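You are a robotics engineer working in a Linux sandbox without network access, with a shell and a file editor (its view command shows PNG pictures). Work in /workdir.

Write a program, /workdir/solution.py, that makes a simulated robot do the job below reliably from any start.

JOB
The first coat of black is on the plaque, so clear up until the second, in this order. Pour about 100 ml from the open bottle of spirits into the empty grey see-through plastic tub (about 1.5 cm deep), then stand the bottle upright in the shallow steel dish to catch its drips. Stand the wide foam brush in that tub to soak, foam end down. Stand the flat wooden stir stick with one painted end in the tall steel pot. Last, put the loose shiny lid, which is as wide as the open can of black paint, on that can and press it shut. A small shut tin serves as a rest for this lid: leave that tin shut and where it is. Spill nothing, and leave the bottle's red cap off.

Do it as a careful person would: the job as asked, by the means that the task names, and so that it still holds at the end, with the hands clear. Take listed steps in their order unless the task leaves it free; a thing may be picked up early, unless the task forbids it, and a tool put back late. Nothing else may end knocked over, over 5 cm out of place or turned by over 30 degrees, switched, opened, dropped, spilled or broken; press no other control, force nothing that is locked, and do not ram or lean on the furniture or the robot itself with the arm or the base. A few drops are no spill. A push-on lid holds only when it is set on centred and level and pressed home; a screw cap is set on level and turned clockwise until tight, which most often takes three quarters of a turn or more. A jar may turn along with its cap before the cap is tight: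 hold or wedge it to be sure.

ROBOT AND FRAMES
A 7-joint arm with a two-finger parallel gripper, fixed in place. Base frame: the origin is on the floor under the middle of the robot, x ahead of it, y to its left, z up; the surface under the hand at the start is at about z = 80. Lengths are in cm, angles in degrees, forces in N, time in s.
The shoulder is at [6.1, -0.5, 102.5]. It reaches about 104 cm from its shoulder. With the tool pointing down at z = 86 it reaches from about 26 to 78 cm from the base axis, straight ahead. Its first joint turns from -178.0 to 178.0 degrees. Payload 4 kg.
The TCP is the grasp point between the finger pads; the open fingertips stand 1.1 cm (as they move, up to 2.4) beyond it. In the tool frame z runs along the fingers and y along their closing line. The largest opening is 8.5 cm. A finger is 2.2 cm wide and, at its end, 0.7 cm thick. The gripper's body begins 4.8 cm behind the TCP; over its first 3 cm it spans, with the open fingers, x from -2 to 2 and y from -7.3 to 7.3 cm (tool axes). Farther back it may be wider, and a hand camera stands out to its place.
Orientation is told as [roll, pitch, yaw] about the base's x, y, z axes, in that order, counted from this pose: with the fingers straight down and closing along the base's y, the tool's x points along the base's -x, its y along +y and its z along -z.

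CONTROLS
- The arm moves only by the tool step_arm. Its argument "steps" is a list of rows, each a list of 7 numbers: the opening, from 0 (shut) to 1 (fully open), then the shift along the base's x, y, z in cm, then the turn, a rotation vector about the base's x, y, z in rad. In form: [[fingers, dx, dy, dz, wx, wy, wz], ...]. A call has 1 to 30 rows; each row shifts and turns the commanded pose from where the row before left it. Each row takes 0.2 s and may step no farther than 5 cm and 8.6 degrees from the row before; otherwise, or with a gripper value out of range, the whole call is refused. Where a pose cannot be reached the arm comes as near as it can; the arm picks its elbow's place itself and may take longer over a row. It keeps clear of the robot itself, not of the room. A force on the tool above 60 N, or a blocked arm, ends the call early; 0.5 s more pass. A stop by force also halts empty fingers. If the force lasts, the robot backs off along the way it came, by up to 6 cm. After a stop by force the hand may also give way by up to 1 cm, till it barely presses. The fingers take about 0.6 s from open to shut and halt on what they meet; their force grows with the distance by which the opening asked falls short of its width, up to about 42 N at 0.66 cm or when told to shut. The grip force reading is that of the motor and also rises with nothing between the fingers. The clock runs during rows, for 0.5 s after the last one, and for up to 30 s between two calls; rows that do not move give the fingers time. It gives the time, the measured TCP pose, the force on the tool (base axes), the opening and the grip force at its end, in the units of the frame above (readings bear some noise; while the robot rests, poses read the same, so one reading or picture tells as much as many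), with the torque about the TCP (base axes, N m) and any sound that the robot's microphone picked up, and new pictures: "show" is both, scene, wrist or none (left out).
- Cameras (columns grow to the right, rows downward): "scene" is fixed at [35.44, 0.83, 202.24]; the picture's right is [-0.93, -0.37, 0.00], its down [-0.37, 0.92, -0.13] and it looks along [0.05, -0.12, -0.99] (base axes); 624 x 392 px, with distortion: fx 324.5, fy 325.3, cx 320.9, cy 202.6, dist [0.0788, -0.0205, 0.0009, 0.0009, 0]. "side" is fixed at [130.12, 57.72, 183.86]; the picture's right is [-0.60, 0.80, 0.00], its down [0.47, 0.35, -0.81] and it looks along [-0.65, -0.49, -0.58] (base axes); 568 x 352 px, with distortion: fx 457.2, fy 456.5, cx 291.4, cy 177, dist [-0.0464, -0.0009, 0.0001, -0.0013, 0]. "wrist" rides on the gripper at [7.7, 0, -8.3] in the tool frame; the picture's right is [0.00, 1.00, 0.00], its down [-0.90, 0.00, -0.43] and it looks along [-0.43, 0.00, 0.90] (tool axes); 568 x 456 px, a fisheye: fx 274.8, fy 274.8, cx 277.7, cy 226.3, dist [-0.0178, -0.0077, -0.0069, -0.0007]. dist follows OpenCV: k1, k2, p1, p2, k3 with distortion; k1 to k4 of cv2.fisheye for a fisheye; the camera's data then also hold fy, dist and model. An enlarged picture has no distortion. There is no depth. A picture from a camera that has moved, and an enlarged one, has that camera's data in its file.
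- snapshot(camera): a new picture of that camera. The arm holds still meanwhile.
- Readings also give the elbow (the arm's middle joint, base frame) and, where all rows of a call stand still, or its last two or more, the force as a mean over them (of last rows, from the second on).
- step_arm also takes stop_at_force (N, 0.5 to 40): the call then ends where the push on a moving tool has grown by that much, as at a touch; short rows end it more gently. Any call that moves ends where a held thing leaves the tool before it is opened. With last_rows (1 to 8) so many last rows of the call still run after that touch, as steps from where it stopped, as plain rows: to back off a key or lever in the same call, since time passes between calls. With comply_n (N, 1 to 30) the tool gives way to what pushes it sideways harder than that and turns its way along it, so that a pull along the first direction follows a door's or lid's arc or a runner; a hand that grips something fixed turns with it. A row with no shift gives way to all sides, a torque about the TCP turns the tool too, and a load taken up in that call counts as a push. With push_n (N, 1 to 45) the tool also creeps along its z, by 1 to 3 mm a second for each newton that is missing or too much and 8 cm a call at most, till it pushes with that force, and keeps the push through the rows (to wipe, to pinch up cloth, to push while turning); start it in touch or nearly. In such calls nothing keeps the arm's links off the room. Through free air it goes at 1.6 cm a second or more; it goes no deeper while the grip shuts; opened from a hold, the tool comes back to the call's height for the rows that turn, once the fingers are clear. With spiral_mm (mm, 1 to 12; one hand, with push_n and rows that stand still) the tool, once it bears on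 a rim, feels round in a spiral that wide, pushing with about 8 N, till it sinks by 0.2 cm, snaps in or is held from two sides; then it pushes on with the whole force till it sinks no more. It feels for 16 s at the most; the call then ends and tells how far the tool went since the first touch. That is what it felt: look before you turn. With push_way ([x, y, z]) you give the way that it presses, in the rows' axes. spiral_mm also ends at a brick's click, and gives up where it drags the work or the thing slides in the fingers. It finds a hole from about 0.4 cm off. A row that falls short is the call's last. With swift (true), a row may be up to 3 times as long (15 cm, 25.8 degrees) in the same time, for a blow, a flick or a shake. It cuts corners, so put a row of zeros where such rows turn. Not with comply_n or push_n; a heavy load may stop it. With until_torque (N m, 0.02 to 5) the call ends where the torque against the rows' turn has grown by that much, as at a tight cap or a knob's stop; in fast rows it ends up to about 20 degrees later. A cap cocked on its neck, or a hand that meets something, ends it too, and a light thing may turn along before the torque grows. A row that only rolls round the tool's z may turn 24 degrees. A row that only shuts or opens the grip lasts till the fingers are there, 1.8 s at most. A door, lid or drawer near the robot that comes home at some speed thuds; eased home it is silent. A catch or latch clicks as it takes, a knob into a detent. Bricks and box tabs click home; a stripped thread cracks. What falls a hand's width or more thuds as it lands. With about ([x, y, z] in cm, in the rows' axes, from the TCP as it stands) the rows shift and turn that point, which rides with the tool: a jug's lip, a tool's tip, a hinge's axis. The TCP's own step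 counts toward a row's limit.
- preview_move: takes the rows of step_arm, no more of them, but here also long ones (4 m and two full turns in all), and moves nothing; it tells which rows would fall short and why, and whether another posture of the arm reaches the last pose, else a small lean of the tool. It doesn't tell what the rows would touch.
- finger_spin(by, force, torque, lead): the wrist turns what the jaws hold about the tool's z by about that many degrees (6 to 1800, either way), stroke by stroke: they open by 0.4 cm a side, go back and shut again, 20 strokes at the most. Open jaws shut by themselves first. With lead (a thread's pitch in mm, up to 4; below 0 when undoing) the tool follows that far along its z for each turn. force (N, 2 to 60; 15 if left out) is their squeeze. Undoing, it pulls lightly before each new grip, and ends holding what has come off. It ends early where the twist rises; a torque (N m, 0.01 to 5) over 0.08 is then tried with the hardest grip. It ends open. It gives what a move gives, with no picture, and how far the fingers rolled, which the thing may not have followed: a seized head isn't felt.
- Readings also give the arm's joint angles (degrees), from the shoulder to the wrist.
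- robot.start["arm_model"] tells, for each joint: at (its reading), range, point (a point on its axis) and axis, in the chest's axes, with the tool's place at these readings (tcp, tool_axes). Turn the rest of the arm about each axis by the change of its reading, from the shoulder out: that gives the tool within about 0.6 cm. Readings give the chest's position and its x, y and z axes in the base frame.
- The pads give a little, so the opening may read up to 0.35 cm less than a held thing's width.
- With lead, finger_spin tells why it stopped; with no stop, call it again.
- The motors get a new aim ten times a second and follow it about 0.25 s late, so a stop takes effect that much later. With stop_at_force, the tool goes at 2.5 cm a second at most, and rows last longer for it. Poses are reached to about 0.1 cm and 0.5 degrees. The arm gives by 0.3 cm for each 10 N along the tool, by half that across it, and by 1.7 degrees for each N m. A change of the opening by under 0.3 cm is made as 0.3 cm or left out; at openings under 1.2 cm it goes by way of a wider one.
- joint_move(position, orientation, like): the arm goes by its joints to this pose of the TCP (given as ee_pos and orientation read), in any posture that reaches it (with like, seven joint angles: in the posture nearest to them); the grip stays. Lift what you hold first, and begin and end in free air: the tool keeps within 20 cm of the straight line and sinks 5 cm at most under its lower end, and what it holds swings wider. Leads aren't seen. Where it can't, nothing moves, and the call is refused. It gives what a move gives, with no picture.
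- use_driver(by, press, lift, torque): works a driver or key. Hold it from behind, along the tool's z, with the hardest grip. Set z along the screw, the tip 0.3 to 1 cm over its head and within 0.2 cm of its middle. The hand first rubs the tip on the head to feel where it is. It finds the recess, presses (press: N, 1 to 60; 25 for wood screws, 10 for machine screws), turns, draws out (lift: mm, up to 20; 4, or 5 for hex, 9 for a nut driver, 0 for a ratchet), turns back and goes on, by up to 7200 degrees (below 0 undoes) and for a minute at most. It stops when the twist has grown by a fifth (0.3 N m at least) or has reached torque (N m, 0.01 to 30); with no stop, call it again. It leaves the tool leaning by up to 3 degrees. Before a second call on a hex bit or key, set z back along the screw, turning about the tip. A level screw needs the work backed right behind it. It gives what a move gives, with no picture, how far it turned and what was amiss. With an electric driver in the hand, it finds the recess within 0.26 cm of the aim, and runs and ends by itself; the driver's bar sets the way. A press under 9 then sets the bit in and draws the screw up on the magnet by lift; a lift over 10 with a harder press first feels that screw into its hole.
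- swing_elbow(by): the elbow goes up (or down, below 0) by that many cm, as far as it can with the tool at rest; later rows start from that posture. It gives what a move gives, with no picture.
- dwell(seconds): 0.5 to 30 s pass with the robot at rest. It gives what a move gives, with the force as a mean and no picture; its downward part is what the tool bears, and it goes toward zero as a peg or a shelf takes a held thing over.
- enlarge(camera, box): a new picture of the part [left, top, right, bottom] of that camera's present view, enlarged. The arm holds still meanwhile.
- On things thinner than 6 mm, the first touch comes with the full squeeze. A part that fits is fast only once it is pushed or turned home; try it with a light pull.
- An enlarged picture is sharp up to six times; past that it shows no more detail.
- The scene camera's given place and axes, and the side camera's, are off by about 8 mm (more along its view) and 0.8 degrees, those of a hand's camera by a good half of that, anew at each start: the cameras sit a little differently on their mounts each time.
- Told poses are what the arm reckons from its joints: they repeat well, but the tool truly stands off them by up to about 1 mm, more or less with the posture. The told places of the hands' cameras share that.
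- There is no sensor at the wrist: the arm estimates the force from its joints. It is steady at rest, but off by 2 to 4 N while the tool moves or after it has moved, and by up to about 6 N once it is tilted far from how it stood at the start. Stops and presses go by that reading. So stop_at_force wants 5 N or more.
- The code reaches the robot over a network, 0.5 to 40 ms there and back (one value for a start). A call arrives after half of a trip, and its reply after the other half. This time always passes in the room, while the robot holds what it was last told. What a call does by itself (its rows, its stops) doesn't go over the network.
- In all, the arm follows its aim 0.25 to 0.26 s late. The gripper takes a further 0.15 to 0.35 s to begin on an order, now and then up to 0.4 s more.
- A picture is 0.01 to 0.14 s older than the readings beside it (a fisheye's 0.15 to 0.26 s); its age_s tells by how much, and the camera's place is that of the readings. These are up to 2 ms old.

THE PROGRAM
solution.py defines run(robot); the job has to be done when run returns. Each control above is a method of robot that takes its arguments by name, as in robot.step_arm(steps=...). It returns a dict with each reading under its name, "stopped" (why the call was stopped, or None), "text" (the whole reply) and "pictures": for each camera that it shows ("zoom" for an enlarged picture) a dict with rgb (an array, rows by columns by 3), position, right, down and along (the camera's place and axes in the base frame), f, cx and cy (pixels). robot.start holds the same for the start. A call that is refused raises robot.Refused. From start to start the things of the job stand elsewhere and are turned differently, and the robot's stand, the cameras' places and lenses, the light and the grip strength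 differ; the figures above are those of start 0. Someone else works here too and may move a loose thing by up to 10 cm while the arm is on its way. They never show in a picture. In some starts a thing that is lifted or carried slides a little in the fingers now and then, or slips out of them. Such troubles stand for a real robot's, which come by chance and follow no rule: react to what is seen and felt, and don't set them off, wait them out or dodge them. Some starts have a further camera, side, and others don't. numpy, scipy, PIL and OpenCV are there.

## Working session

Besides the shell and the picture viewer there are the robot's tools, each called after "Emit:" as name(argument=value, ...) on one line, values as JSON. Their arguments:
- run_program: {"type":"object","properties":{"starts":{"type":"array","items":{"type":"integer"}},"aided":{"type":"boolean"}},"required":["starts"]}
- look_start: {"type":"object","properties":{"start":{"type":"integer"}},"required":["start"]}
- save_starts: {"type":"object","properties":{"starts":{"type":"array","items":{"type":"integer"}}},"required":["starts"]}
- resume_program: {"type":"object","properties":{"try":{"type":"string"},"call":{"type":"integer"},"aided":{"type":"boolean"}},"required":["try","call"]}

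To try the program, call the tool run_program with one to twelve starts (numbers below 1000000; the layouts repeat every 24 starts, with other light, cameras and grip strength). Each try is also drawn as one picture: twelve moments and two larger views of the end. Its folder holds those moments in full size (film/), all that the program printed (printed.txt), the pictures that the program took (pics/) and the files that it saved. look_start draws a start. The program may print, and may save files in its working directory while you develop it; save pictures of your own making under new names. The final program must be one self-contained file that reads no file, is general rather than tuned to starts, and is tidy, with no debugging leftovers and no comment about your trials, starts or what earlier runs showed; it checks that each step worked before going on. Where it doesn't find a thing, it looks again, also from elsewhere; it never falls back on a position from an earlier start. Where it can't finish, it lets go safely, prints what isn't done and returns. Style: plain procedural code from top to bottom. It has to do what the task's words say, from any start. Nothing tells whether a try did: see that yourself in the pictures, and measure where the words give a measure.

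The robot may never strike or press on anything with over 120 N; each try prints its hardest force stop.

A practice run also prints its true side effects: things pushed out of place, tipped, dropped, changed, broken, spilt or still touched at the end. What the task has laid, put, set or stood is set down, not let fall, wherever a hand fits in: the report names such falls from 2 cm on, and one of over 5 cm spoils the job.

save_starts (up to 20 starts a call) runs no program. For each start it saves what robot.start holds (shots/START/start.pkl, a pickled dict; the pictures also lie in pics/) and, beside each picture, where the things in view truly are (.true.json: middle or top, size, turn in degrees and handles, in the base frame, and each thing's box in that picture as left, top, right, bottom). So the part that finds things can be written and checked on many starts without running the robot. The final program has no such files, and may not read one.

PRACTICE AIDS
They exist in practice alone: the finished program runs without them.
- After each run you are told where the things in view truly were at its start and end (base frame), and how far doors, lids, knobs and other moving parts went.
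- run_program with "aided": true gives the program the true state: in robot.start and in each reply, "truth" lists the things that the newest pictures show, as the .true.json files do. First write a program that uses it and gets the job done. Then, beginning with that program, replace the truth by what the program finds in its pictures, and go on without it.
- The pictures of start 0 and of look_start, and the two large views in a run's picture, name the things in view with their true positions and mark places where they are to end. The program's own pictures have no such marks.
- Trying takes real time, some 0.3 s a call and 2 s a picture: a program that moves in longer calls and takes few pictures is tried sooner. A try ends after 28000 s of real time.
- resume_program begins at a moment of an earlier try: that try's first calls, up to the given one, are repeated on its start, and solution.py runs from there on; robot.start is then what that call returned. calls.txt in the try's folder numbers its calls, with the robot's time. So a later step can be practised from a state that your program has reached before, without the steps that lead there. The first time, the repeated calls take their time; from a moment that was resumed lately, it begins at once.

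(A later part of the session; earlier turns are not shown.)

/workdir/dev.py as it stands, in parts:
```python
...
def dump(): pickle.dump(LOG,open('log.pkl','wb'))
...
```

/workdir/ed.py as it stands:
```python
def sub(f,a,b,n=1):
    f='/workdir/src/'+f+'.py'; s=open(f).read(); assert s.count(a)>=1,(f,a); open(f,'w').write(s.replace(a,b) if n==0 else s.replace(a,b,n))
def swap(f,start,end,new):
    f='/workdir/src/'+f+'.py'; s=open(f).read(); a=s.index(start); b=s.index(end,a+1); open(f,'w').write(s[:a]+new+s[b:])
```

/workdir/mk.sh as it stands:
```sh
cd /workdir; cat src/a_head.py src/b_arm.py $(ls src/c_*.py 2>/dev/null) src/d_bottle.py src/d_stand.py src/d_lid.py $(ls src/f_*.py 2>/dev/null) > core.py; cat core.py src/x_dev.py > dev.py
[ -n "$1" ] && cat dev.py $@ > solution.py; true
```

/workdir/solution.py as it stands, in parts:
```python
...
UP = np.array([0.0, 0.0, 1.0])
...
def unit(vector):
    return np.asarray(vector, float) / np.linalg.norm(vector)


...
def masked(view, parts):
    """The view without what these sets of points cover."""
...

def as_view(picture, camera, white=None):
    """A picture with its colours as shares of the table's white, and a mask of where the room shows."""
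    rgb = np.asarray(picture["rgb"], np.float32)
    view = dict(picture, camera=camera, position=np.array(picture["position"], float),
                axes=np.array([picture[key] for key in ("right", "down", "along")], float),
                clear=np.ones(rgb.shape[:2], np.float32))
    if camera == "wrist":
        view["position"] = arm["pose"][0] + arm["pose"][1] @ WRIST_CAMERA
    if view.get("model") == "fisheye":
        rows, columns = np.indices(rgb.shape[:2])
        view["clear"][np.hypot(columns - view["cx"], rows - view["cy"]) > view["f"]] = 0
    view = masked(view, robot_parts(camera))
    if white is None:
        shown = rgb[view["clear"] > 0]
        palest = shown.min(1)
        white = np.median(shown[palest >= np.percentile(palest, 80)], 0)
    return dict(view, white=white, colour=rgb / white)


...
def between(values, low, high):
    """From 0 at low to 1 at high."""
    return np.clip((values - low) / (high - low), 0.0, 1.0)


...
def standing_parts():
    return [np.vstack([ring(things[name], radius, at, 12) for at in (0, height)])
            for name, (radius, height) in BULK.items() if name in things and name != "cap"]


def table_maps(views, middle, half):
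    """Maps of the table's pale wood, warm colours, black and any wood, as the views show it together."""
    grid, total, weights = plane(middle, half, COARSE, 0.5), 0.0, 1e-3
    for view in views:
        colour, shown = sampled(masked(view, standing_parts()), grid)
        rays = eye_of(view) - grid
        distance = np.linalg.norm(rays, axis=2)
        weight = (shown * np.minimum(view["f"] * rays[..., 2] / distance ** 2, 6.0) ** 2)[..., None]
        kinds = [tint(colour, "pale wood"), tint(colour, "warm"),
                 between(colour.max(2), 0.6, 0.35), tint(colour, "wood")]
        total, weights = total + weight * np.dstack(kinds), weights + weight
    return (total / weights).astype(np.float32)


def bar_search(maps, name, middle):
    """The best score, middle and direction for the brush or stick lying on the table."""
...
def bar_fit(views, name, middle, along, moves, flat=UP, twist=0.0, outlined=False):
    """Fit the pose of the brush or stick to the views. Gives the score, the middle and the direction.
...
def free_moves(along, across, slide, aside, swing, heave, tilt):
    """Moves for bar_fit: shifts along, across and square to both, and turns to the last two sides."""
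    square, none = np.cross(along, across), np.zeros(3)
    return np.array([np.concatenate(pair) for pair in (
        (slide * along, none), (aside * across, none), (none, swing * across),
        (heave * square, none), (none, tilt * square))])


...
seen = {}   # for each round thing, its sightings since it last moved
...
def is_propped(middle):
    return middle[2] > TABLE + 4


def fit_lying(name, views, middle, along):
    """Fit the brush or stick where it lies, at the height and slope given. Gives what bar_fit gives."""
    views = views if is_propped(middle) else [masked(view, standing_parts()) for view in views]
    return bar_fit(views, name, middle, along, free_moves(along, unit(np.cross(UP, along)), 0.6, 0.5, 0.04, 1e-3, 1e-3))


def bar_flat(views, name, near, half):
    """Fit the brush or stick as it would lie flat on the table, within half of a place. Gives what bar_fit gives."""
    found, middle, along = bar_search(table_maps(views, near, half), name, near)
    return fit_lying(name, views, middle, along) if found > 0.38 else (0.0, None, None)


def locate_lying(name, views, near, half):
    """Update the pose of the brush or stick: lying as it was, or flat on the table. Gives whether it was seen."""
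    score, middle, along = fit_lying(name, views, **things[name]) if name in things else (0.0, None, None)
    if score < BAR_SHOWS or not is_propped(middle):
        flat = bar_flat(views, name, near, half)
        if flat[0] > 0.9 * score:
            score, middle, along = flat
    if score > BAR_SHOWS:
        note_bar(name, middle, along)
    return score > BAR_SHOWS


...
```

```bash
cd /workdir && cat > t_93.py <<'E'
from t_run import *
rows=[]
def stats(f):
    rgb=np.array(Image.open(f).convert('RGB')).astype(np.float32)
    shown=rgb.reshape(-1,3); shown=shown[shown.max(1)>15]; pal=shown.min(1)
    w=np.median(shown[pal>=np.percentile(pal,80)],0)
    clip=(shown.max(1)>=254).mean(); allc=(pal>=253).mean()
    g=rgb.mean(2); lap=np.abs(cv2.Laplacian(g,cv2.CV_32F)); noise=np.median(lap[g>100])
    gx=np.hypot(cv2.Sobel(g,cv2.CV_32F,1,0),cv2.Sobel(g,cv2.CV_32F,0,1)); sharp=np.percentile(gx,99.7)/w.mean()
    return w,clip,allc,noise/w.mean()*100,sharp
R={}
for d in glob.glob('shots/*'):
    n=int(d.split('/')[1]); R[n]={c:stats(f'{d}/pics/000_{c}.png') for c in ('wrist','scene','side') if glob.glob(f'{d}/pics/000_{c}.png')}
for d in glob.glob('runs/0[2-4]*_start*'):
    n=int(d.split('start')[1])
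    if n not in R and glob.glob(d+'/pics/000_wrist.png'): R[n]={c:stats(f'{d}/pics/000_{c}.png') for c in ('wrist','scene','side') if glob.glob(f'{d}/pics/000_{c}.png')}
print(len(R), 'with side',sum('side' in r for r in R.values()))
pickle.dump(R,open('expo.pkl','wb'))
for c in ('wrist','scene','side'):
    A=[(n,*r[c]) for n,r in R.items() if c in r]
    print(c)
    for title,key in (('clip',lambda a:-a[2]),('dark',lambda a:a[1].mean()),('blue',lambda a:a[1][0]/a[1][2]),('red',lambda a:-a[1][0]/a[1][2]),('noise',lambda a:-a[4]),('blur',lambda a:a[5])):
        print('  ',title,' '.join(f'{a[0]}:{a[1].astype(int)}c{a[2]:.2f}/{a[3]:.2f}n{a[4]:.1f}s{a[5]:.1f}' for a in sorted(A,key=key)[:8 if title=='clip' else 3]))
    print('   share with clip>.1',np.mean([a[2]>.1 for a in A]))
for n in (183,209): print(n,R[n]['wrist'])
E
python3 t_93.py
```

```text
228 with side 228
wrist
   clip 1053:[255 255 255]c0.25/0.22n0.9s2.5 209:[255 255 255]c0.21/0.17n0.9s2.1 210:[244 254 255]c0.18/0.05n1.5s2.1 189:[216 240 255]c0.18/0.00n0.7s2.0 154:[240 248 255]c0.18/0.04n0.8s2.0 1056:[253 254 255]c0.16/0.11n1.3s2.5 16:[244 250 255]c0.15/0.06n1.3s2.0 1049:[219 234 254]c0.13/0.00n1.0s2.6
   dark 143:[132 149 166]c0.00/0.00n1.6s2.9 187:[152 161 173]c0.00/0.00n1.6s2.4 1021:[153 162 176]c0.00/0.00n1.2s2.7
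   blue 0:[178 212 240]c0.03/0.00n1.3s2.2 143:[132 149 166]c0.00/0.00n1.6s2.9 27:[192 211 234]c0.02/0.00n0.8s2.3
   red 181:[198 188 186]c0.00/0.00n2.8s2.6 55:[189 181 178]c0.00/0.00n2.4s2.0 122:[190 179 180]c0.00/0.00n2.0s2.6
   noise 191:[169 169 176]c0.00/0.00n2.9s2.3 150:[169 174 185]c0.00/0.00n2.8s2.6 1059:[188 186 191]c0.00/0.00n2.8s2.5
   blur 22:[210 211 218]c0.00/0.00n1.1s1.7 1013:[211 224 237]c0.02/0.00n1.2s1.7 1039:[224 223 230]c0.00/0.00n1.0s1.7
   share with clip>.1 0.039473684210526314
scene
   clip 155:[253 248 254]c0.12/0.08n1.1s2.2 107:[215 227 254]c0.11/0.00n1.1s2.1 31:[232 238 254]c0.11/0.01n1.0s2.8 1062:[234 242 252]c0.09/0.03n1.1s1.9 60:[225 232 248]c0.07/0.02n1.1s2.5 1039:[222 232 248]c0.07/0.01n1.1s2.7 116:[232 236 247]c0.06/0.03n2.2s2.4 2:[213 228 243]c0.05/0.00n1.9s2.9
   dark 1021:[127 137 148]c0.00/0.00n2.2s3.1 63:[151 153 159]c0.00/0.00n1.3s2.4 1022:[151 156 164]c0.00/0.00n1.3s2.7
   blue 1034:[143 172 201]c0.00/0.00n2.3s2.5 159:[180 196 222]c0.01/0.00n2.0s2.2 168:[190 211 232]c0.01/0.00n1.3s2.7
   red 1068:[243 190 174]c0.05/0.00n2.6s2.8 109:[239 220 220]c0.02/0.00n2.2s2.2 1035:[234 218 223]c0.03/0.00n1.9s2.4
   noise 1018:[157 156 168]c0.00/0.00n3.3s2.6 1003:[181 185 193]c0.00/0.00n3.0s2.3 58:[192 189 195]c0.00/0.00n3.0s2.3
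   blur 1065:[204 209 231]c0.03/0.00n0.9s1.9 1062:[234 242 252]c0.09/0.03n1.1s1.9 147:[204 214 231]c0.01/0.00n1.2s2.0
   share with clip>.1 0.013157894736842105
side
   clip 1019:[224 235 254]c0.11/0.00n1.4s2.1 184:[205 224 247]c0.08/0.00n1.3s2.3 1024:[221 226 246]c0.07/0.04n1.9s2.7 1041:[222 230 246]c0.07/0.01n1.3s2.4 1013:[221 231 249]c0.07/0.00n2.0s2.5 1078:[228 234 244]c0.07/0.04n1.0s2.2 1011:[243 239 247]c0.06/0.03n1.0s2.4 1049:[221 229 245]c0.05/0.00n1.2s2.7
   dark 18:[139 143 150]c0.00/0.00n2.3s2.8 185:[137 143 152]c0.00/0.00n3.0s2.8 109:[158 153 158]c0.00/0.00n2.3s2.4
   blue 30:[165 178 199]c0.00/0.00n1.5s2.8 184:[205 224 247]c0.08/0.00n1.3s2.3 1075:[167 178 201]c0.00/0.00n2.2s2.5
   red 1071:[211 182 173]c0.00/0.00n1.1s2.5 181:[185 175 173]c0.00/0.00n2.3s2.4 1060:[191 178 181]c0.00/0.00n2.0s2.8
   noise 26:[157 158 162]c0.00/0.00n3.4s2.6 10:[157 165 179]c0.00/0.00n3.2s2.9 196:[182 184 196]c0.00/0.00n3.0s2.7
   blur 1055:[204 204 215]c0.00/0.00n1.4s2.0 1019:[224 235 254]c0.11/0.00n1.4s2.1 138:[202 206 221]c0.00/0.00n2.2s2.1
   share with clip>.1 0.0043859649122807015
183 (array([174., 190., 208.], dtype=float32), np.float64(0.002219024146429741), np.float64(0.00010341083400837628), np.float32(2.2727325), np.float32(2.8470564))
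209 (array([255., 255., 255.], dtype=float32), np.float64(0.20766665958757194), np.float64(0.16537473187928728), np.float32(0.9150366), np.float32(2.116126))
```

```bash
cd /workdir && python3 - <<'E'
from ed import *
sub('c_1cam','''def as_view(picture, camera, white=None):''','''def palest(pixels, share):
    """The usual colour of the palest share of these pixels."""
    return np.median(pixels[pixels.min(1) >= np.quantile(pixels.min(1), 1 - share)], 0)


def white_of(pixels):
    """The table's white among these pixels. Where it is burnt out, its hue is taken from those that are not."""
    white = palest(pixels, 0.2)
    if white.max() < 248:
        return white
    hue = palest(pixels[pixels.max(1) < 245], 0.03)
    return hue * (white / hue).max()


def as_view(picture, camera, white=None):''')
sub('c_1cam','''    if white is None:
        shown = rgb[view["clear"] > 0]
        palest = shown.min(1)
        white = np.median(shown[palest >= np.percentile(palest, 80)], 0)
    return dict(view, white=white, colour=rgb / white)
''','''    white = white_of(rgb[view["clear"] > 0]) if white is None else white
    colour, burnt = rgb / white, between(rgb, 238, 248)
    return dict(view, white=white, colour=colour + burnt * (colour.max(2, keepdims=True) - colour))
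''')
sub('c_4long','''def table_maps(''','''def table_maps(''')
sub('f_1look','''def fit_lying(name, views, middle, along):
    """Fit the brush or stick where it lies, at the height and slope given. Gives what bar_fit gives."""
    views = views if is_propped(middle) else [masked(view, standing_parts()) for view in views]
    return bar_fit(views, name, middle, along, free_moves(along, unit(np.cross(UP, along)), 0.6, 0.5, 0.04, 1e-3, 1e-3))


def bar_flat(views, name, near, half):
    """Fit the brush or stick as it would lie flat on the table, within half of a place. Gives what bar_fit gives."""
    found, middle, along = bar_search(table_maps(views, near, half), name, near)
    return fit_lying(name, views, middle, along) if found > 0.38 else (0.0, None, None)
''','''def fit_lying(name, views, middle, along, heave=0.001):
    """Fit the brush or stick where it lies, its height being off by about the heave. Gives what bar_fit gives."""
    views = views if is_propped(middle) else [masked(view, standing_parts()) for view in views]
    moves = free_moves(along, unit(np.cross(UP, along)), 0.6, 0.5, 0.04, heave, heave / 9)
    return bar_fit(views, name, middle, along, moves)


def bar_lying(views, name, near, half):
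    """Fit the brush or stick as it would lie within half of a place. Gives what bar_fit gives.

    It lies flat on the table, unless it fits clearly better raised, as by the edge of a board.
    """
    fits = []
    for rise, heave in ((0.0, 0.001), (1.2, 0.7)):
        found, middle, along = bar_search(table_maps(views, near, half, 0.5 + rise), name, near)
        fits.append(fit_lying(name, views, middle + rise * UP, along, heave) if found > 0.38 else (0.0, None, None))
        if fits[0][0] > 0.6:
            break
    return fits[-1] if fits[-1][0] > fits[0][0] + 0.1 else fits[0]
''')
sub('f_1look','''    """Update the pose of the brush or stick: lying as it was, or flat on the table. Gives whether it was seen."""''','''    """Update the pose of the brush or stick: as it was, or lying within half of a place. Gives whether it was seen."""''')
sub('f_1look','''        flat = bar_flat(views, name, near, half)
        if flat[0] > 0.9 * score:
            score, middle, along = flat
''','''        lying = bar_lying(views, name, near, half)
        if lying[0] > 0.9 * score:
            score, middle, along = lying
''')
sub('f_2steps','bar_flat(views','bar_lying(views')
E
grep -n "bar_flat" src/*.py | head; sh mk.sh src/e19.py; cp final_042.py solution.py
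cat > t_94.py <<'E'
import t_91
from t_91 import *
if __name__=='__main__':
    G=[sorted(glob.glob(f'runs/0*_start{n}'))[-1] for n in (183,209,210,189,154,155,184,53,212,68)]
    for o,d in Pool(2).imap(job,G): print(o,flush=True)
E
export OMP_NUM_THREADS=1 OPENBLAS_NUM_THREADS=1; python3 t_94.py; echo; grep -A1 "start183 \|start209 \|start210 \|start189 \|start154 \|start155 \|start184 " t91.txt
```

```text
041_start183  L15 v6 dis 0.78/0.54 e0.1 bot 0.35/0.11 e0.1 can 0.82/0.37 e0.2 pot 0.75/0.41 e0.2 tub 0.66/0.40 e0.2 lid 0.75/0.44 e0.1 
      brush [0.89 0.70 e0.1] [0.80 0.72 e0.1 z1.0 r0.05] stick [0.73 0.76 e0.1] [0.48 0.76 e0.1 z0.3 r0.00] []
042_start209  L17 v7 dis 0.74/0.36 e0.1 bot 0.31/0.08 e0.2 can 0.83/0.31 e0.1 pot 0.70/0.43 e0.1 tub 0.53/0.30 e0.2 lid 0.70/0.37 e0.1 
      brush [0.54 0.55 e0.2] [0.30 0.55 e0.2 z0.9 r0.03] stick [0.80 0.64 e0.2] [0.65 0.64 e0.2 z0.2 r0.01] []
042_start210  L18 v7 dis 0.76/0.50 e0.0 bot 0.27/0.07 e0.1 can 0.85/0.27 e0.2 pot 0.77/0.41 e0.2 tub 0.62/0.43 e0.2 lid 0.76/0.43 e0.2 
      brush [0.90 0.67 e0.2] [0.85 0.69 e0.2 z1.2 r0.06] stick [0.77 0.77 e0.2] [0.88 0.77 e0.2 z0.3 r0.01] []
040_start189  L21 v7 dis 0.79/0.51 e0.1 bot 0.27/0.06 e0.3 can 0.87/0.24 e0.2 pot 0.85/0.42 e0.2 tub 0.65/0.39 e0.2 lid 0.74/0.43 e0.2 
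      brush [0.78 0.65 e0.2] [0.71 0.65 e0.2 z0.9 r0.05] stick [0.92 0.74 e0.2] [0.72 0.74 e0.2 z0.3 r-0.00] []
036_start154  L10 v6 dis 0.71/0.54 e0.2 bot 0.28/0.07 e0.2 can 0.88/0.29 e0.2 pot 0.84/0.47 e0.1 tub 0.60/0.41 e0.1 lid 0.68/0.44 e0.1 
      brush [0.62 0.67 e0.2] [0.47 0.68 e0.1 z0.9 r0.04] stick [0.91 0.78 e0.2] [0.78 0.78 e0.2 z0.4 r0.00] []
036_start155  L11 v7 dis 0.74/0.52 e0.4 bot 0.31/0.08 e0.4 can 0.88/0.31 e0.5 pot 0.80/0.43 e0.4 tub 0.65/0.39 e0.3 lid 0.74/0.49 e0.3 
      brush [0.95 0.71 e0.3] [0.78 0.71 e0.3 z0.8 r0.03] stick [0.96 0.73 e0.2] [0.73 0.74 e0.3 z0.1 r0.00] []
040_start184  L16 v7 dis 0.74/0.55 e0.2 bot 0.54/0.06 e0.2 can 0.88/0.25 e0.2 pot 0.76/0.40 e0.3 tub 0.67/0.38 e0.2 lid 0.75/0.42 e0.2 
      brush [0.89 0.75 e0.3] [0.77 0.76 e0.2 z1.0 r0.03] stick [0.94 0.76 e0.2] [0.69 0.77 e0.2 z0.2 r-0.00] []
030_start53   L 5 v7 dis 0.78/0.53 e0.1 bot 0.32/0.10 e0.1 can 0.86/0.33 e0.0 pot 0.80/0.47 e0.0 tub 0.61/0.41 e0.1 lid 0.75/0.37 e-1.0 
      brush [0.93 0.71 e0.0] [0.77 0.74 e0.1 z1.0 r0.03] stick [0.82 0.76 e0.1] [0.68 0.76 e0.1 z0.3 r0.00] []
042_start212  L20 v7 dis 0.77/0.52 e0.2 bot 0.38/0.08 e0.3 can 0.88/0.28 e0.2 pot 0.87/0.39 e0.2 tub 0.54/0.39 e0.2 lid 0.73/0.43 e0.1 
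      brush [0.42 0.30 e0.4] [0.64 0.60 e0.4 z1.9 r0.14] stick [0.75 0.77 e0.2] [0.60 0.77 e0.2 z0.3 r0.01] []
027_start68   L20 v7 dis 0.76/0.56 e0.1 bot 0.37/0.07 e0.1 can 0.89/0.34 e0.1 pot 0.87/0.41 e0.1 tub 0.56/0.39 e0.0 lid 0.75/0.41 e0.0 
      brush [0.48 0.32 e0.2] [0.68 0.62 e0.3 z1.9 r0.14] stick [0.86 0.78 e0.0] [0.63 0.78 e0.0 z0.3 r-0.00] []

041_start183  L15 v6 dis 0.78/0.51 e0.1 bot 0.35/0.13 e0.1 can 0.80/0.37 e0.2 pot 0.75/0.40 e0.2 tub 0.66/0.40 e0.2 lid 0.75/0.43 e0.1 
      brush [0.51 0.36 e0.1] [0.40 0.36 e0.2 z1.0 r0.03] stick [0.53 0.49 e0.1] [0.38 0.51 e0.1 z0.2 r-0.00] []
--
040_start184  L16 v7 dis 0.74/0.55 e0.2 bot 0.54/0.06 e0.2 can 0.88/0.25 e0.2 pot 0.76/0.40 e0.3 tub 0.67/0.39 e0.2 lid 0.75/0.42 e0.2 
      brush [0.89 0.75 e0.3] [0.80 0.76 e0.2 z1.0 r0.03] stick [0.93 0.76 e0.2] [0.65 0.77 e0.2 z0.2 r-0.00] []
--
042_start209  L17 v7 dis 0.74/0.35 e0.1 bot 0.30/0.09 e0.2 can 0.83/0.31 e0.1 pot 0.69/0.43 e0.1 tub 0.53/0.30 e0.2 lid 0.70/0.37 e0.1 
      brush [0.53 0.55 e0.2] [0.30 0.55 e0.2 z0.9 r0.04] stick [0.77 0.65 e0.2] [0.63 0.66 e0.1 z0.2 r0.01] []
--
042_start210  L18 v7 dis 0.76/0.51 e0.0 bot 0.28/0.07 e0.1 can 0.85/0.27 e0.2 pot 0.77/0.41 e0.1 tub 0.62/0.44 e0.2 lid 0.77/0.44 e0.2 
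      brush [0.84 0.61 e0.3] [0.81 0.62 e0.2 z1.3 r0.07] stick [0.95 0.75 e0.2] [0.82 0.76 e0.2 z0.2 r0.01] []
--
040_start189  L21 v7 dis 0.79/0.51 e0.1 bot 0.28/0.08 e0.3 can 0.87/0.24 e0.2 pot 0.85/0.43 e0.2 tub 0.65/0.39 e0.2 lid 0.74/0.41 e0.2 
      brush [0.73 0.63 e0.2] [0.73 0.63 e0.2 z1.0 r0.06] stick [0.76 0.72 e0.2] [0.70 0.73 e0.2 z0.2 r-0.00] []
```

```bash
cd /workdir; sh mk.sh src/e19.py; cat src/e19.py; cat sum3.sh
```

```text
real_run=run
def run(robot):
    import traceback
    robot=dev_start(robot)
    print('cameras',list(robot.start['pictures']))
    if int(np.asarray(robot.start['pictures']['wrist']['rgb']).sum())%2: robot.start['pictures'].pop('side',None); print('NO SIDE')
    def wrap(name):
        f=globals()[name]
        def g(*a,**k):
            t=time.process_time(); CALLS.write(f'# {name} {a[:1] if a and isinstance(a[0],str) else ""}\n')
            r=f(*a,**k)
            if name=='plan': print('plan',a[1],round(r['total'],1),'idx',r['index'],f'{time.process_time()-t:.1f}s')
            if name=='survey': print({k:(np.round(v,2) if k not in BARS else v) for k,v in things.items()},mounts['wrist'],len(in_way['boards']))
            if name=='peek': print('peeked',a[0])
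            pickle.dump((things,in_way,mounts,seen,spirits,{k:v for k,v in arm.items() if k not in('robot','reply')},astray),open(f'state_{robot.n}.pkl','wb')) if name in STEPS else 0
            return r
        globals()[name]=g
    STEPS=('survey','pour','stand_bottle','stand_long','lay_lid','recover')
    for n in STEPS+('plan','peek','find','approach','bring','press_lid','grasp'): wrap(n)
    try: real_run(robot)
    except Exception: print(traceback.format_exc()[-1500:])
for d in "$@"; do echo "$d $(grep -c 'NO SIDE' $d/out.txt): $(grep -E "^(Trying|Not done|Trace|poured|lowered|All done|plan carry)" $d/out.txt | sed 's/\([0-9]\.[0-9][0-9]\)[0-9]*/\1/g; s/Trying to //; s/; the commanded.*//; s/a move ended early (stopped in//; s/^plan carry it back.*/BACK/' | cut -c1-110 | tr '\n' '|')"; done
```

View /workdir/runs/042_start203/film.png

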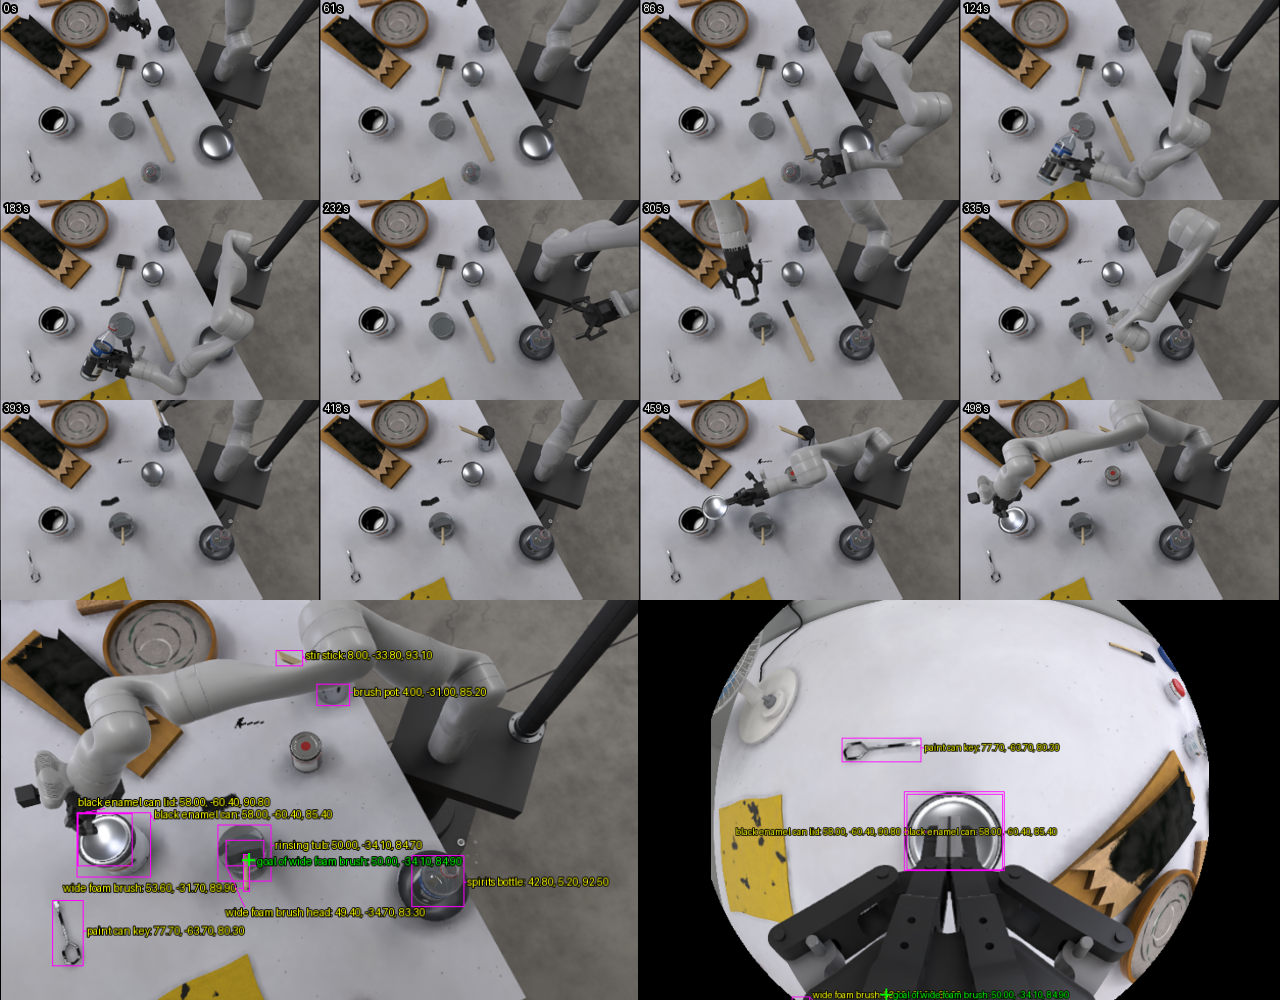

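Emit:
run_program(starts=[1053,1056,1049,1068,1034,1021,1062,1071,1019,1018,1004,1028], aided=true)

```text
start 1053: the program ran to its end; ended at 812 s after 460 calls; force stops 0; side effects: none; picture: runs/048_start1053/film.png
truly, at the start (base frame, cm): spirits bottle middle [65.1, 36.6, 92.1], turned 43.0 degrees; rinsing tub middle [61.1, 16.7, 84.7], turned 79.0 degrees; dish top [38.6, 38.2, 80.4], turned -133.0 degrees; wide foam brush middle [59.3, -6.9, 80.8], turned 60.0 degrees; stir stick middle [51.0, 18.0, 80.2], turned -90.0 degrees; brush pot middle [37.8, -45.9, 85.2], turned 32.0 degrees; black enamel can middle [81.7, 11.6, 85.4], turned 47.0 degrees; black enamel can lid middle [43.0, -5.0, 87.9], turned -90.0 degrees; small enamel tin middle [43.0, -5.0, 83.5], turned -90.0 degrees; wide foam brush head middle [63.4, 0.3, 81.1]
truly, at the end (base frame, cm): spirits bottle middle [38.6, 38.0, 92.5], turned 155.0 degrees; rinsing tub middle [61.1, 16.7, 84.7], turned 79.0 degrees; dish top [38.6, 38.2, 80.4], turned -133.0 degrees; wide foam brush middle [61.9, 21.0, 89.9], turned -99.0 degrees; stir stick middle [42.7, -45.5, 93.1], turned -175.0 degrees; brush pot middle [37.9, -45.9, 85.2], turned 32.0 degrees; black enamel can middle [81.9, 11.6, 85.4], turned 47.0 degrees; black enamel can lid middle [81.9, 11.6, 90.8], turned -87.0 degrees; wide foam brush head middle [61.1, 16.0, 83.3]; paint can key middle [105.0, 9.8, 80.3], turned -90.0 degrees; dust rag middle [85.2, 43.4, 80.3], its own corners [[70.9, 56.0, 80.3], [72.3, 30.0, 80.4], [98.6, 31.2, 80.3], [97.1, 57.1, 80.4]], 100% lying open
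truly, parts that move: turntable tray turns from 0 (shut) to 360 (open) degrees: -0 at the start, -0 to -0 on the way, -0 at the end; middle table drawer slides from 0 (shut) to 320 (open) mm: 0 at the start, 0 to 0 on the way, 0 at the end

start 1056: the program ran to its end; ended at 472 s after 311 calls; force stops 0; side effects: none; picture: runs/048_start1056/film.png
truly, at the start (base frame, cm): spirits bottle middle [59.1, 28.1, 92.1], turned -37.0 degrees; rinsing tub middle [55.2, 4.0, 84.7], turned 128.0 degrees; dish top [30.5, 14.7, 80.4], turned -19.0 degrees; wide foam brush middle [61.3, -28.2, 80.8], turned -114.0 degrees; stir stick middle [46.0, -2.0, 80.2], turned -90.0 degrees; brush pot middle [27.5, -49.2, 85.2], turned -129.0 degrees; black enamel can middle [80.4, -13.8, 85.4], turned -111.0 degrees; steel parts dish middle [30.5, 14.7, 82.0], turned -19.0 degrees; lid middle [50.0, 30.0, 81.1], turned -90.0 degrees; black enamel can lid middle [38.0, -25.0, 87.9], turned -90.0 degrees
truly, at the end (base frame, cm): spirits bottle middle [30.8, 14.6, 92.5], turned -74.0 degrees; rinsing tub middle [55.2, 4.0, 84.7], turned 128.0 degrees; wide foam brush middle [56.3, 8.6, 90.6], turned -103.0 degrees; stir stick middle [32.2, -50.6, 93.2], turned 164.0 degrees; brush pot middle [27.5, -49.2, 85.2], turned -129.0 degrees; black enamel can middle [80.6, -13.8, 85.4], turned -111.0 degrees; black enamel can lid middle [80.6, -13.8, 90.8], turned -102.0 degrees; paint can key middle [100.0, -10.2, 80.3], turned -90.0 degrees; wide foam brush head middle [55.3, 4.3, 83.5]; dust rag middle [80.2, 23.3, 80.3], its own corners [[65.9, 36.0, 80.3], [67.3, 10.0, 80.4], [93.6, 11.2, 80.3], [92.1, 37.1, 80.4]], 100% lying open
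truly, parts that move: desk fan vanes turns from 0 (shut) to 180 (open) degrees: 0 at the start, 0 to 0 on the way, 0 at the end; turntable tray turns from 0 (shut) to 360 (open) degrees: -0 at the start, -0 to -0 on the way, -0 at the end

start 1049: the program ran to its end; ended at 448 s after 301 calls; force stops 0; side effects: none; picture: runs/048_start1049/film.png
truly, at the start (base frame, cm): spirits bottle middle [68.7, -18.2, 92.1], turned -60.0 degrees; rinsing tub middle [51.6, -35.1, 84.7], turned -23.0 degrees; dish top [54.9, -1.6, 80.4], turned 131.0 degrees; wide foam brush middle [44.7, -54.4, 80.8], turned -169.0 degrees; stir stick middle [45.3, -26.9, 80.2], turned -135.0 degrees; brush pot middle [0.8, -38.7, 85.2], turned -46.0 degrees; black enamel can middle [63.4, -63.8, 85.4], turned -146.0 degrees; black enamel can lid middle [23.3, -37.5, 87.9], turned -135.0 degrees; small enamel tin middle [23.3, -37.5, 83.5], turned -135.0 degrees
truly, at the end (base frame, cm): spirits bottle middle [54.9, -1.6, 92.5], turned -61.0 degrees; rinsing tub middle [51.6, -35.1, 84.7], turned -23.0 degrees; wide foam brush middle [55.4, -33.0, 89.8], turned -151.0 degrees; stir stick middle [4.0, -42.3, 93.1], turned 133.0 degrees; brush pot middle [0.8, -38.7, 85.2], turned -46.0 degrees; black enamel can middle [63.5, -63.9, 85.4], turned -146.0 degrees; black enamel can lid middle [63.5, -63.9, 90.8], turned -71.0 degrees; paint can key middle [77.7, -70.8, 80.3], turned -135.0 degrees; wide foam brush head middle [50.8, -35.5, 83.2]
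truly, parts that move: desk fan vanes turns from 0 (shut) to 180 (open) degrees: 0 at the start, 0 to 0 on the way, 0 at the end; turntable tray turns from 0 (shut) to 360 (open) degrees: -0 at the start, -0 to -0 on the way, -0 at the end; desk fan speed dial turns from 0 (shut) to 120 (open) degrees: 0 at the start, 0 to 0 on the way, 0 at the end

start 1068: the program ran to its end; ended at 408 s after 270 calls; force stops 0; side effects: none; picture: runs/048_start1068/film.png
truly, at the start (base frame, cm): spirits bottle middle [61.4, -10.9, 92.1], turned -81.0 degrees; rinsing tub middle [61.7, -39.1, 84.7], turned 134.0 degrees; dish top [32.9, -15.3, 80.4], turned -63.0 degrees; wide foam brush middle [25.9, -51.0, 80.8], turned -174.0 degrees; stir stick middle [46.0, -29.8, 80.2], turned 64.0 degrees; brush pot middle [2.3, -61.1, 85.2], turned -85.0 degrees; black enamel can middle [60.1, -62.9, 85.4], turned -88.0 degrees; black enamel can lid middle [23.3, -37.5, 87.9], turned -135.0 degrees; small enamel tin middle [23.3, -37.5, 83.5], turned -135.0 degrees; steel parts dish middle [32.9, -15.3, 82.0], turned -63.0 degrees
truly, at the end (base frame, cm): spirits bottle middle [32.9, -15.5, 92.5], turned -129.0 degrees; rinsing tub middle [61.7, -39.1, 84.7], turned 134.0 degrees; dish top [32.9, -15.3, 80.4], turned -63.0 degrees; wide foam brush middle [65.3, -36.9, 89.8], turned -148.0 degrees; stir stick middle [7.1, -61.8, 93.1], turned 173.0 degrees; brush pot middle [2.3, -61.1, 85.2], turned -85.0 degrees; black enamel can middle [60.2, -63.0, 85.4], turned -88.0 degrees; black enamel can lid middle [60.2, -63.0, 90.8], turned -144.0 degrees; wide foam brush head middle [61.0, -39.6, 83.2]; paint can key middle [77.7, -70.8, 80.3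], turned -135.0 degrees
truly, parts that move: turntable tray turns from 0 (shut) to 360 (open) degrees: -0 at the start, -0 to -0 on the way, -0 at the end

start 1034: the program ran to its end; ended at 453 s after 288 calls; force stops 0; side effects: none; picture: runs/048_start1034/film.png
truly, at the start (base frame, cm): spirits bottle middle [60.4, 52.6, 92.1], turned 118.0 degrees; rinsing tub middle [64.1, 17.1, 84.7], turned -16.0 degrees; dish top [33.5, 36.2, 80.4], turned -177.0 degrees; wide foam brush middle [53.0, -0.4, 80.8], turned 57.0 degrees; stir stick middle [48.0, 28.6, 80.2], turned 79.0 degrees; brush pot middle [31.8, -12.4, 85.2], turned -108.0 degrees; black enamel can middle [85.1, 6.7, 85.4], turned -48.0 degrees; black enamel can lid middle [38.0, 5.0, 87.9], turned -90.0 degrees; small enamel tin middle [38.0, 5.0, 83.5], turned -90.0 degrees; wide foam brush head middle [57.6, 6.5, 81.1]
truly, at the end (base frame, cm): spirits bottle middle [33.4, 36.2, 92.5], turned -143.0 degrees; rinsing tub middle [64.1, 17.1, 84.8], turned -15.0 degrees; dish top [33.5, 36.2, 80.4], turned -177.0 degrees; wide foam brush middle [62.4, 20.3, 91.4], turned -64.0 degrees; stir stick middle [31.6, -17.2, 93.2], turned 88.0 degrees; brush pot middle [31.8, -12.4, 85.2], turned -108.0 degrees; black enamel can middle [85.1, 6.7, 85.4], turned -48.0 degrees; black enamel can lid middle [85.1, 6.7, 90.8], turned -42.0 degrees; wide foam brush head middle [63.6, 17.9, 83.5]; paint can key middle [100.0, 19.8, 80.3], turned -90.0 degrees; half-painted plaque middle [78.7, -31.0, 82.8], turned -68.0 degrees; scrap pine board middle [79.9, -30.1, 80.9], turned -68.0 degrees
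truly, parts that move: turntable tray turns from 0 (shut) to 360 (open) degrees: -0 at the start, -0 to -0 on the way, -0 at the end

start 1021: the program ran to its end; ended at 453 s after 296 calls; force stops 0; side effects: none; picture: runs/048_start1021/film.png
truly, at the start (base frame, cm): spirits bottle middle [70.4, -11.9, 92.1], turned 44.0 degrees; rinsing tub middle [62.0, -36.7, 84.7], turned -90.0 degrees; dish top [50.1, 0.4, 80.4], turned -83.0 degrees; wide foam brush middle [42.0, -50.4, 80.8], turned -121.0 degrees; stir stick middle [48.8, -23.3, 80.2], turned -135.0 degrees; brush pot middle [16.4, -50.2, 85.2], turned 25.0 degrees; black enamel can middle [56.1, -59.0, 85.4], turned -138.0 degrees; steel parts dish middle [50.1, 0.4, 82.0], turned -83.0 degrees; black enamel can lid middle [26.9, -33.9, 87.9], turned -135.0 degrees
truly, at the end (base frame, cm): spirits bottle middle [50.0, 0.4, 92.5], turned 33.0 degrees; rinsing tub middle [62.0, -36.7, 84.7], turned -90.0 degrees; dish top [50.1, 0.4, 80.4], turned -83.0 degrees; wide foam brush middle [66.2, -35.8, 89.9], turned -169.0 degrees; stir stick middle [20.9, -52.0, 93.1], turned 159.0 degrees; brush pot middle [16.4, -50.2, 85.2], turned 25.0 degrees; black enamel can middle [56.2, -59.1, 85.4], turned -138.0 degrees; black enamel can lid middle [56.2, -59.1, 90.8], turned -168.0 degrees; wide foam brush head middle [61.3, -36.7, 83.3]; paint can key middle [81.2, -67.3, 80.3], turned -135.0 degrees; lid middle [26.9, -33.9, 87.3], turned -135.0 degrees; small enamel tin middle [26.9, -33.9, 83.5], turned -135.0 degrees
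truly, parts that move: turntable tray turns from 0 (shut) to 360 (open) degrees: -0 at the start, -0 to -0 on the way, -0 at the end

start 1062: the program ran to its end; ended at 429 s after 269 calls; force stops 0; side effects: none; picture: runs/048_start1062/film.png
truly, at the start (base frame, cm): spirits bottle middle [57.6, -25.4, 92.1], turned 134.0 degrees; rinsing tub middle [46.9, -31.3, 84.7], turned -20.0 degrees; dish top [57.6, 2.8, 80.4], turned 49.0 degrees; wide foam brush middle [23.0, -53.4, 80.8], turned 29.0 degrees; stir stick middle [33.1, -32.0, 80.2], turned 140.0 degrees; brush pot middle [5.2, -43.4, 85.2], turned 22.0 degrees; black enamel can middle [59.7, -63.6, 85.4], turned -64.0 degrees; black enamel can lid middle [19.8, -33.9, 87.9], turned -135.0 degrees; small enamel tin middle [19.8, -33.9, 83.5], turned -135.0 degrees; steel parts dish middle [57.6, 2.8, 82.0], turned 49.0 degrees; wide foam brush head middle [30.3, -49.4, 81.1]
truly, at the end (base frame, cm): spirits bottle middle [57.8, 2.8, 92.5], turned -166.0 degrees; rinsing tub middle [44.9, -23.5, 84.7], turned -21.0 degrees; dish top [57.6, 2.8, 80.4], turned 49.0 degrees; wide foam brush middle [45.0, -19.2, 90.9], turned -90.0 degrees; stir stick middle [9.9, -44.5, 93.2], turned 166.0 degrees; brush pot middle [5.2, -43.4, 85.2], turned 22.0 degrees; black enamel can middle [59.8, -63.8, 85.4], turned -64.0 degrees; black enamel can lid middle [59.8, -63.8, 90.8], turned -105.0 degrees; paint can key middle [74.1, -67.3, 80.3], turned -135.0 degrees
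truly, parts that move: desk fan vanes turns from 0 (shut) to 180 (open) degrees: 0 at the start, 0 to 0 on the way, 0 at the end; turntable tray turns from 0 (shut) to 360 (open) degrees: -0 at the start, -0 to -0 on the way, -0 at the end; desk fan speed dial turns from 0 (shut) to 120 (open) degrees: 0 at the start, 0 to 0 on the way, 0 at the end

start 1071: the program ran to its end; ended at 436 s after 291 calls; force stops 0; side effects: none; picture: runs/048_start1071/film.png
truly, at the start (base frame, cm): spirits bottle middle [82.6, -8.0, 92.1], turned 179.0 degrees; rinsing tub middle [66.5, -18.8, 84.7], turned 158.0 degrees; dish top [60.7, 18.2, 80.4], turned -46.0 degrees; wide foam brush middle [44.0, -36.6, 80.8], turned 99.0 degrees; stir stick middle [48.0, -23.1, 80.2], turned -61.0 degrees; brush pot middle [5.3, -59.0, 85.2], turned -45.0 degrees; black enamel can middle [66.6, -60.2, 85.4], turned 119.0 degrees
truly, at the end (base frame, cm): spirits bottle middle [60.8, 18.1, 92.5], turned -171.0 degrees; rinsing tub middle [66.5, -18.8, 84.7], turned 158.0 degrees; wide foam brush middle [65.8, -23.4, 90.5], turned 81.0 degrees; stir stick middle [1.2, -61.6, 93.1], turned 32.0 degrees; brush pot middle [5.3, -59.0, 85.2], turned -45.0 degrees; black enamel can middle [66.6, -60.3, 85.4], turned 119.0 degrees; black enamel can lid middle [66.6, -60.3, 90.8], turned -154.0 degrees; paint can key middle [84.8, -63.7, 80.3], turned -135.0 degrees
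truly, parts that move: left table drawer slides from 0 (shut) to 320 (open) mm: 0 at the start, 0 to 0 on the way, 0 at the end; turntable tray turns from 0 (shut) to 360 (open) degrees: -0 at the start, -0 to -0 on the way, -0 at the end

start 1019: the program ran to its end; ended at 456 s after 305 calls; force stops 0; side effects: none; picture: runs/048_start1019/film.png
truly, at the start (base frame, cm): spirits bottle middle [63.9, -15.2, 92.1], turned 78.0 degrees; rinsing tub middle [50.0, -34.1, 84.7], turned -94.0 degrees; dish top [42.5, 5.6, 80.4], turned -31.0 degrees; wide foam brush middle [28.1, -44.4, 80.8], turned -169.0 degrees; stir stick middle [45.3, -19.8, 80.2], turned -135.0 degrees; brush pot middle [4.0, -31.0, 85.2], turned 35.0 degrees; black enamel can middle [57.9, -60.3, 85.4], turned 123.0 degrees; black enamel can lid middle [23.3, -30.4, 87.9], turned -135.0 degrees; steel parts dish middle [42.5, 5.6, 82.0], turned -31.0 degrees
truly, at the end (base frame, cm): spirits bottle middle [42.5, 5.7, 92.5], turned 87.0 degrees; rinsing tub middle [50.0, -34.1, 84.7], turned -94.0 degrees; wide foam brush middle [53.5, -31.7, 89.8], turned -146.0 degrees; stir stick middle [0.0, -33.7, 93.1], turned 32.0 degrees; brush pot middle [4.0, -31.0, 85.2], turned 35.0 degrees; black enamel can middle [58.1, -60.5, 85.4], turned 123.0 degrees; black enamel can lid middle [58.1, -60.5, 90.8], turned -38.0 degrees; paint can key middle [77.7, -63.7, 80.3], turned -135.0 degrees; wide foam brush head middle [49.3, -34.7, 83.2]
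truly, parts that move: desk fan speed dial turns from 0 (shut) to 120 (open) degrees: 0 at the start, 0 to 0 on the way, 0 at the end; left table drawer slides from 0 (shut) to 320 (open) mm: 0 at the start, 0 to 0 on the way, 0 at the end; middle table drawer slides from 0 (shut) to 320 (open) mm: 0 at the start, 0 to 0 on the way, 0 at the end; turntable tray turns from 0 (shut) to 360 (open) degrees: -0 at the start, -0 to -0 on the way, -0 at the end

start 1018: the program ran to its end; ended at 471 s after 325 calls; force stops 0; side effects: none; picture: runs/048_start1018/film.png
truly, at the start (base frame, cm): spirits bottle middle [59.4, 39.5, 92.1], turned -84.0 degrees; rinsing tub middle [66.9, 20.0, 84.7], turned -85.0 degrees; dish top [25.8, 48.5, 80.4], turned -4.0 degrees; wide foam brush middle [59.4, -8.3, 80.8], turned -20.0 degrees; stir stick middle [49.3, 17.9, 80.2], turned 103.0 degrees; brush pot middle [34.8, -39.3, 85.2], turned -34.0 degrees; black enamel can middle [76.2, 0.8, 85.4], turned 80.0 degrees; black enamel can lid middle [38.0, -5.0, 87.9], turned -90.0 degrees; small enamel tin middle [38.0, -5.0, 83.5], turned -90.0 degrees; turntable tray middle [58.4, -43.9, 85.1], turned to -0.0 degrees (shut 0.0, open 360.0)
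truly, at the end (base frame, cm): spirits bottle middle [25.7, 48.6, 92.5], turned 22.0 degrees; rinsing tub middle [66.9, 20.0, 84.7], turned -85.0 degrees; dish top [25.8, 48.5, 80.4], turned -4.0 degrees; wide foam brush middle [69.2, 23.9, 90.4], turned -119.0 degrees; stir stick middle [39.5, -38.1, 93.1], turned -164.0 degrees; brush pot middle [34.8, -39.3, 85.2], turned -34.0 degrees; black enamel can middle [76.3, 0.8, 85.4], turned 80.0 degrees; black enamel can lid middle [76.3, 0.8, 90.8], turned -105.0 degrees; wide foam brush head middle [66.9, 20.0, 83.4]; paint can key middle [100.0, 9.8, 80.3], turned -90.0 degrees; lid middle [38.0, -5.0, 87.3], turned -90.0 degrees
truly, parts that move: turntable tray turns from 0 (shut) to 360 (open) degrees: -0 at the start, -0 to -0 on the way, -0 at the end

start 1004: the program ran to its end; ended at 437 s after 293 calls; force stops 0; side effects: none; picture: runs/048_start1004/film.png
truly, at the start (base frame, cm): spirits bottle middle [62.3, 20.6, 92.1], turned 177.0 degrees; rinsing tub middle [61.6, 1.1, 84.7], turned 0.0 degrees; dish top [33.9, 33.9, 80.4], turned 135.0 degrees; wide foam brush middle [56.1, -24.8, 81.8], turned -41.0 degrees; stir stick middle [52.8, 22.3, 80.2], turned 88.0 degrees; brush pot middle [30.9, -40.2, 85.2], turned 109.0 degrees; black enamel can middle [75.7, -1.9, 85.4], turned 87.0 degrees; black enamel can lid middle [38.0, -10.0, 87.9], turned -90.0 degrees; small enamel tin middle [38.0, -10.0, 83.5], turned -90.0 degrees; steel parts dish middle [33.9, 33.9, 82.0], turned 135.0 degrees
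truly, at the end (base frame, cm): spirits bottle middle [33.9, 34.0, 92.5], turned -62.0 degrees; rinsing tub middle [61.6, 1.1, 84.7], turned 0.0 degrees; wide foam brush middle [64.2, 4.4, 89.8], turned -129.0 degrees; stir stick middle [35.5, -38.9, 93.2], turned -164.0 degrees; brush pot middle [30.9, -40.2, 85.2], turned 110.0 degrees; black enamel can middle [75.7, -1.9, 85.4], turned 87.0 degrees; black enamel can lid middle [75.7, -1.9, 90.8], turned -99.0 degrees; wide foam brush head middle [61.0, 0.4, 83.2]; paint can key middle [100.0, 4.8, 80.3], turned -90.0 degrees; lid middle [38.0, -10.0, 87.3], turned -90.0 degrees
truly, parts that move: left table drawer slides from 0 (shut) to 320 (open) mm: 0 at the start, 0 to 0 on the way, 0 at the end; turntable tray turns from 0 (shut) to 360 (open) degrees: 0.1 at the start, 0.1 to 0.1 on the way, 0.1 at the end; middle table drawer slides from 0 (shut) to 320 (open) mm: 0 at the start, 0 to 0 on the way, 0 at the end

start 1028: the program ran to its end; ended at 453 s after 284 calls; force stops 0; side effects: none; picture: runs/048_start1028/film.png
truly, at the start (base frame, cm): spirits bottle middle [62.3, 20.6, 92.1], turned 177.0 degrees; rinsing tub middle [61.6, 1.1, 84.7], turned 0.0 degrees; dish top [33.9, 33.9, 80.4], turned 135.0 degrees; wide foam brush middle [56.1, -24.8, 81.8], turned -41.0 degrees; stir stick middle [52.8, 22.3, 80.2], turned 88.0 degrees; brush pot middle [30.9, -40.2, 85.2], turned 110.0 degrees; black enamel can middle [75.7, -1.9, 85.4], turned 87.0 degrees; black enamel can lid middle [38.0, -10.0, 87.9], turned -90.0 degrees; small enamel tin middle [38.0, -10.0, 83.5], turned -90.0 degrees; wide foam brush head middle [62.3, -30.2, 82.9]
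truly, at the end (base frame, cm): spirits bottle middle [34.0, 33.7, 92.5], turned -63.0 degrees; rinsing tub middle [61.6, 1.1, 84.7], turned 0.0 degrees; dish top [33.9, 33.9, 80.4], turned 135.0 degrees; wide foam brush middle [64.3, 4.5, 89.9], turned -126.0 degrees; stir stick middle [35.7, -39.8, 93.1], turned -176.0 degrees; brush pot middle [30.9, -40.2, 85.2], turned 109.0 degrees; black enamel can middle [75.7, -1.9, 85.4], turned 87.0 degrees; black enamel can lid middle [75.7, -1.9, 90.8], turned -99.0 degrees; wide foam brush head middle [61.3, 0.5, 83.2]; paint can key middle [100.0, 4.8, 80.3], turned -90.0 degrees; lid middle [38.0, -10.0, 87.3], turned -90.0 degrees
truly, parts that move: turntable tray turns from 0 (shut) to 360 (open) degrees: 0.1 at the start, 0.1 to 0.1 on the way, 0.1 at the end
```

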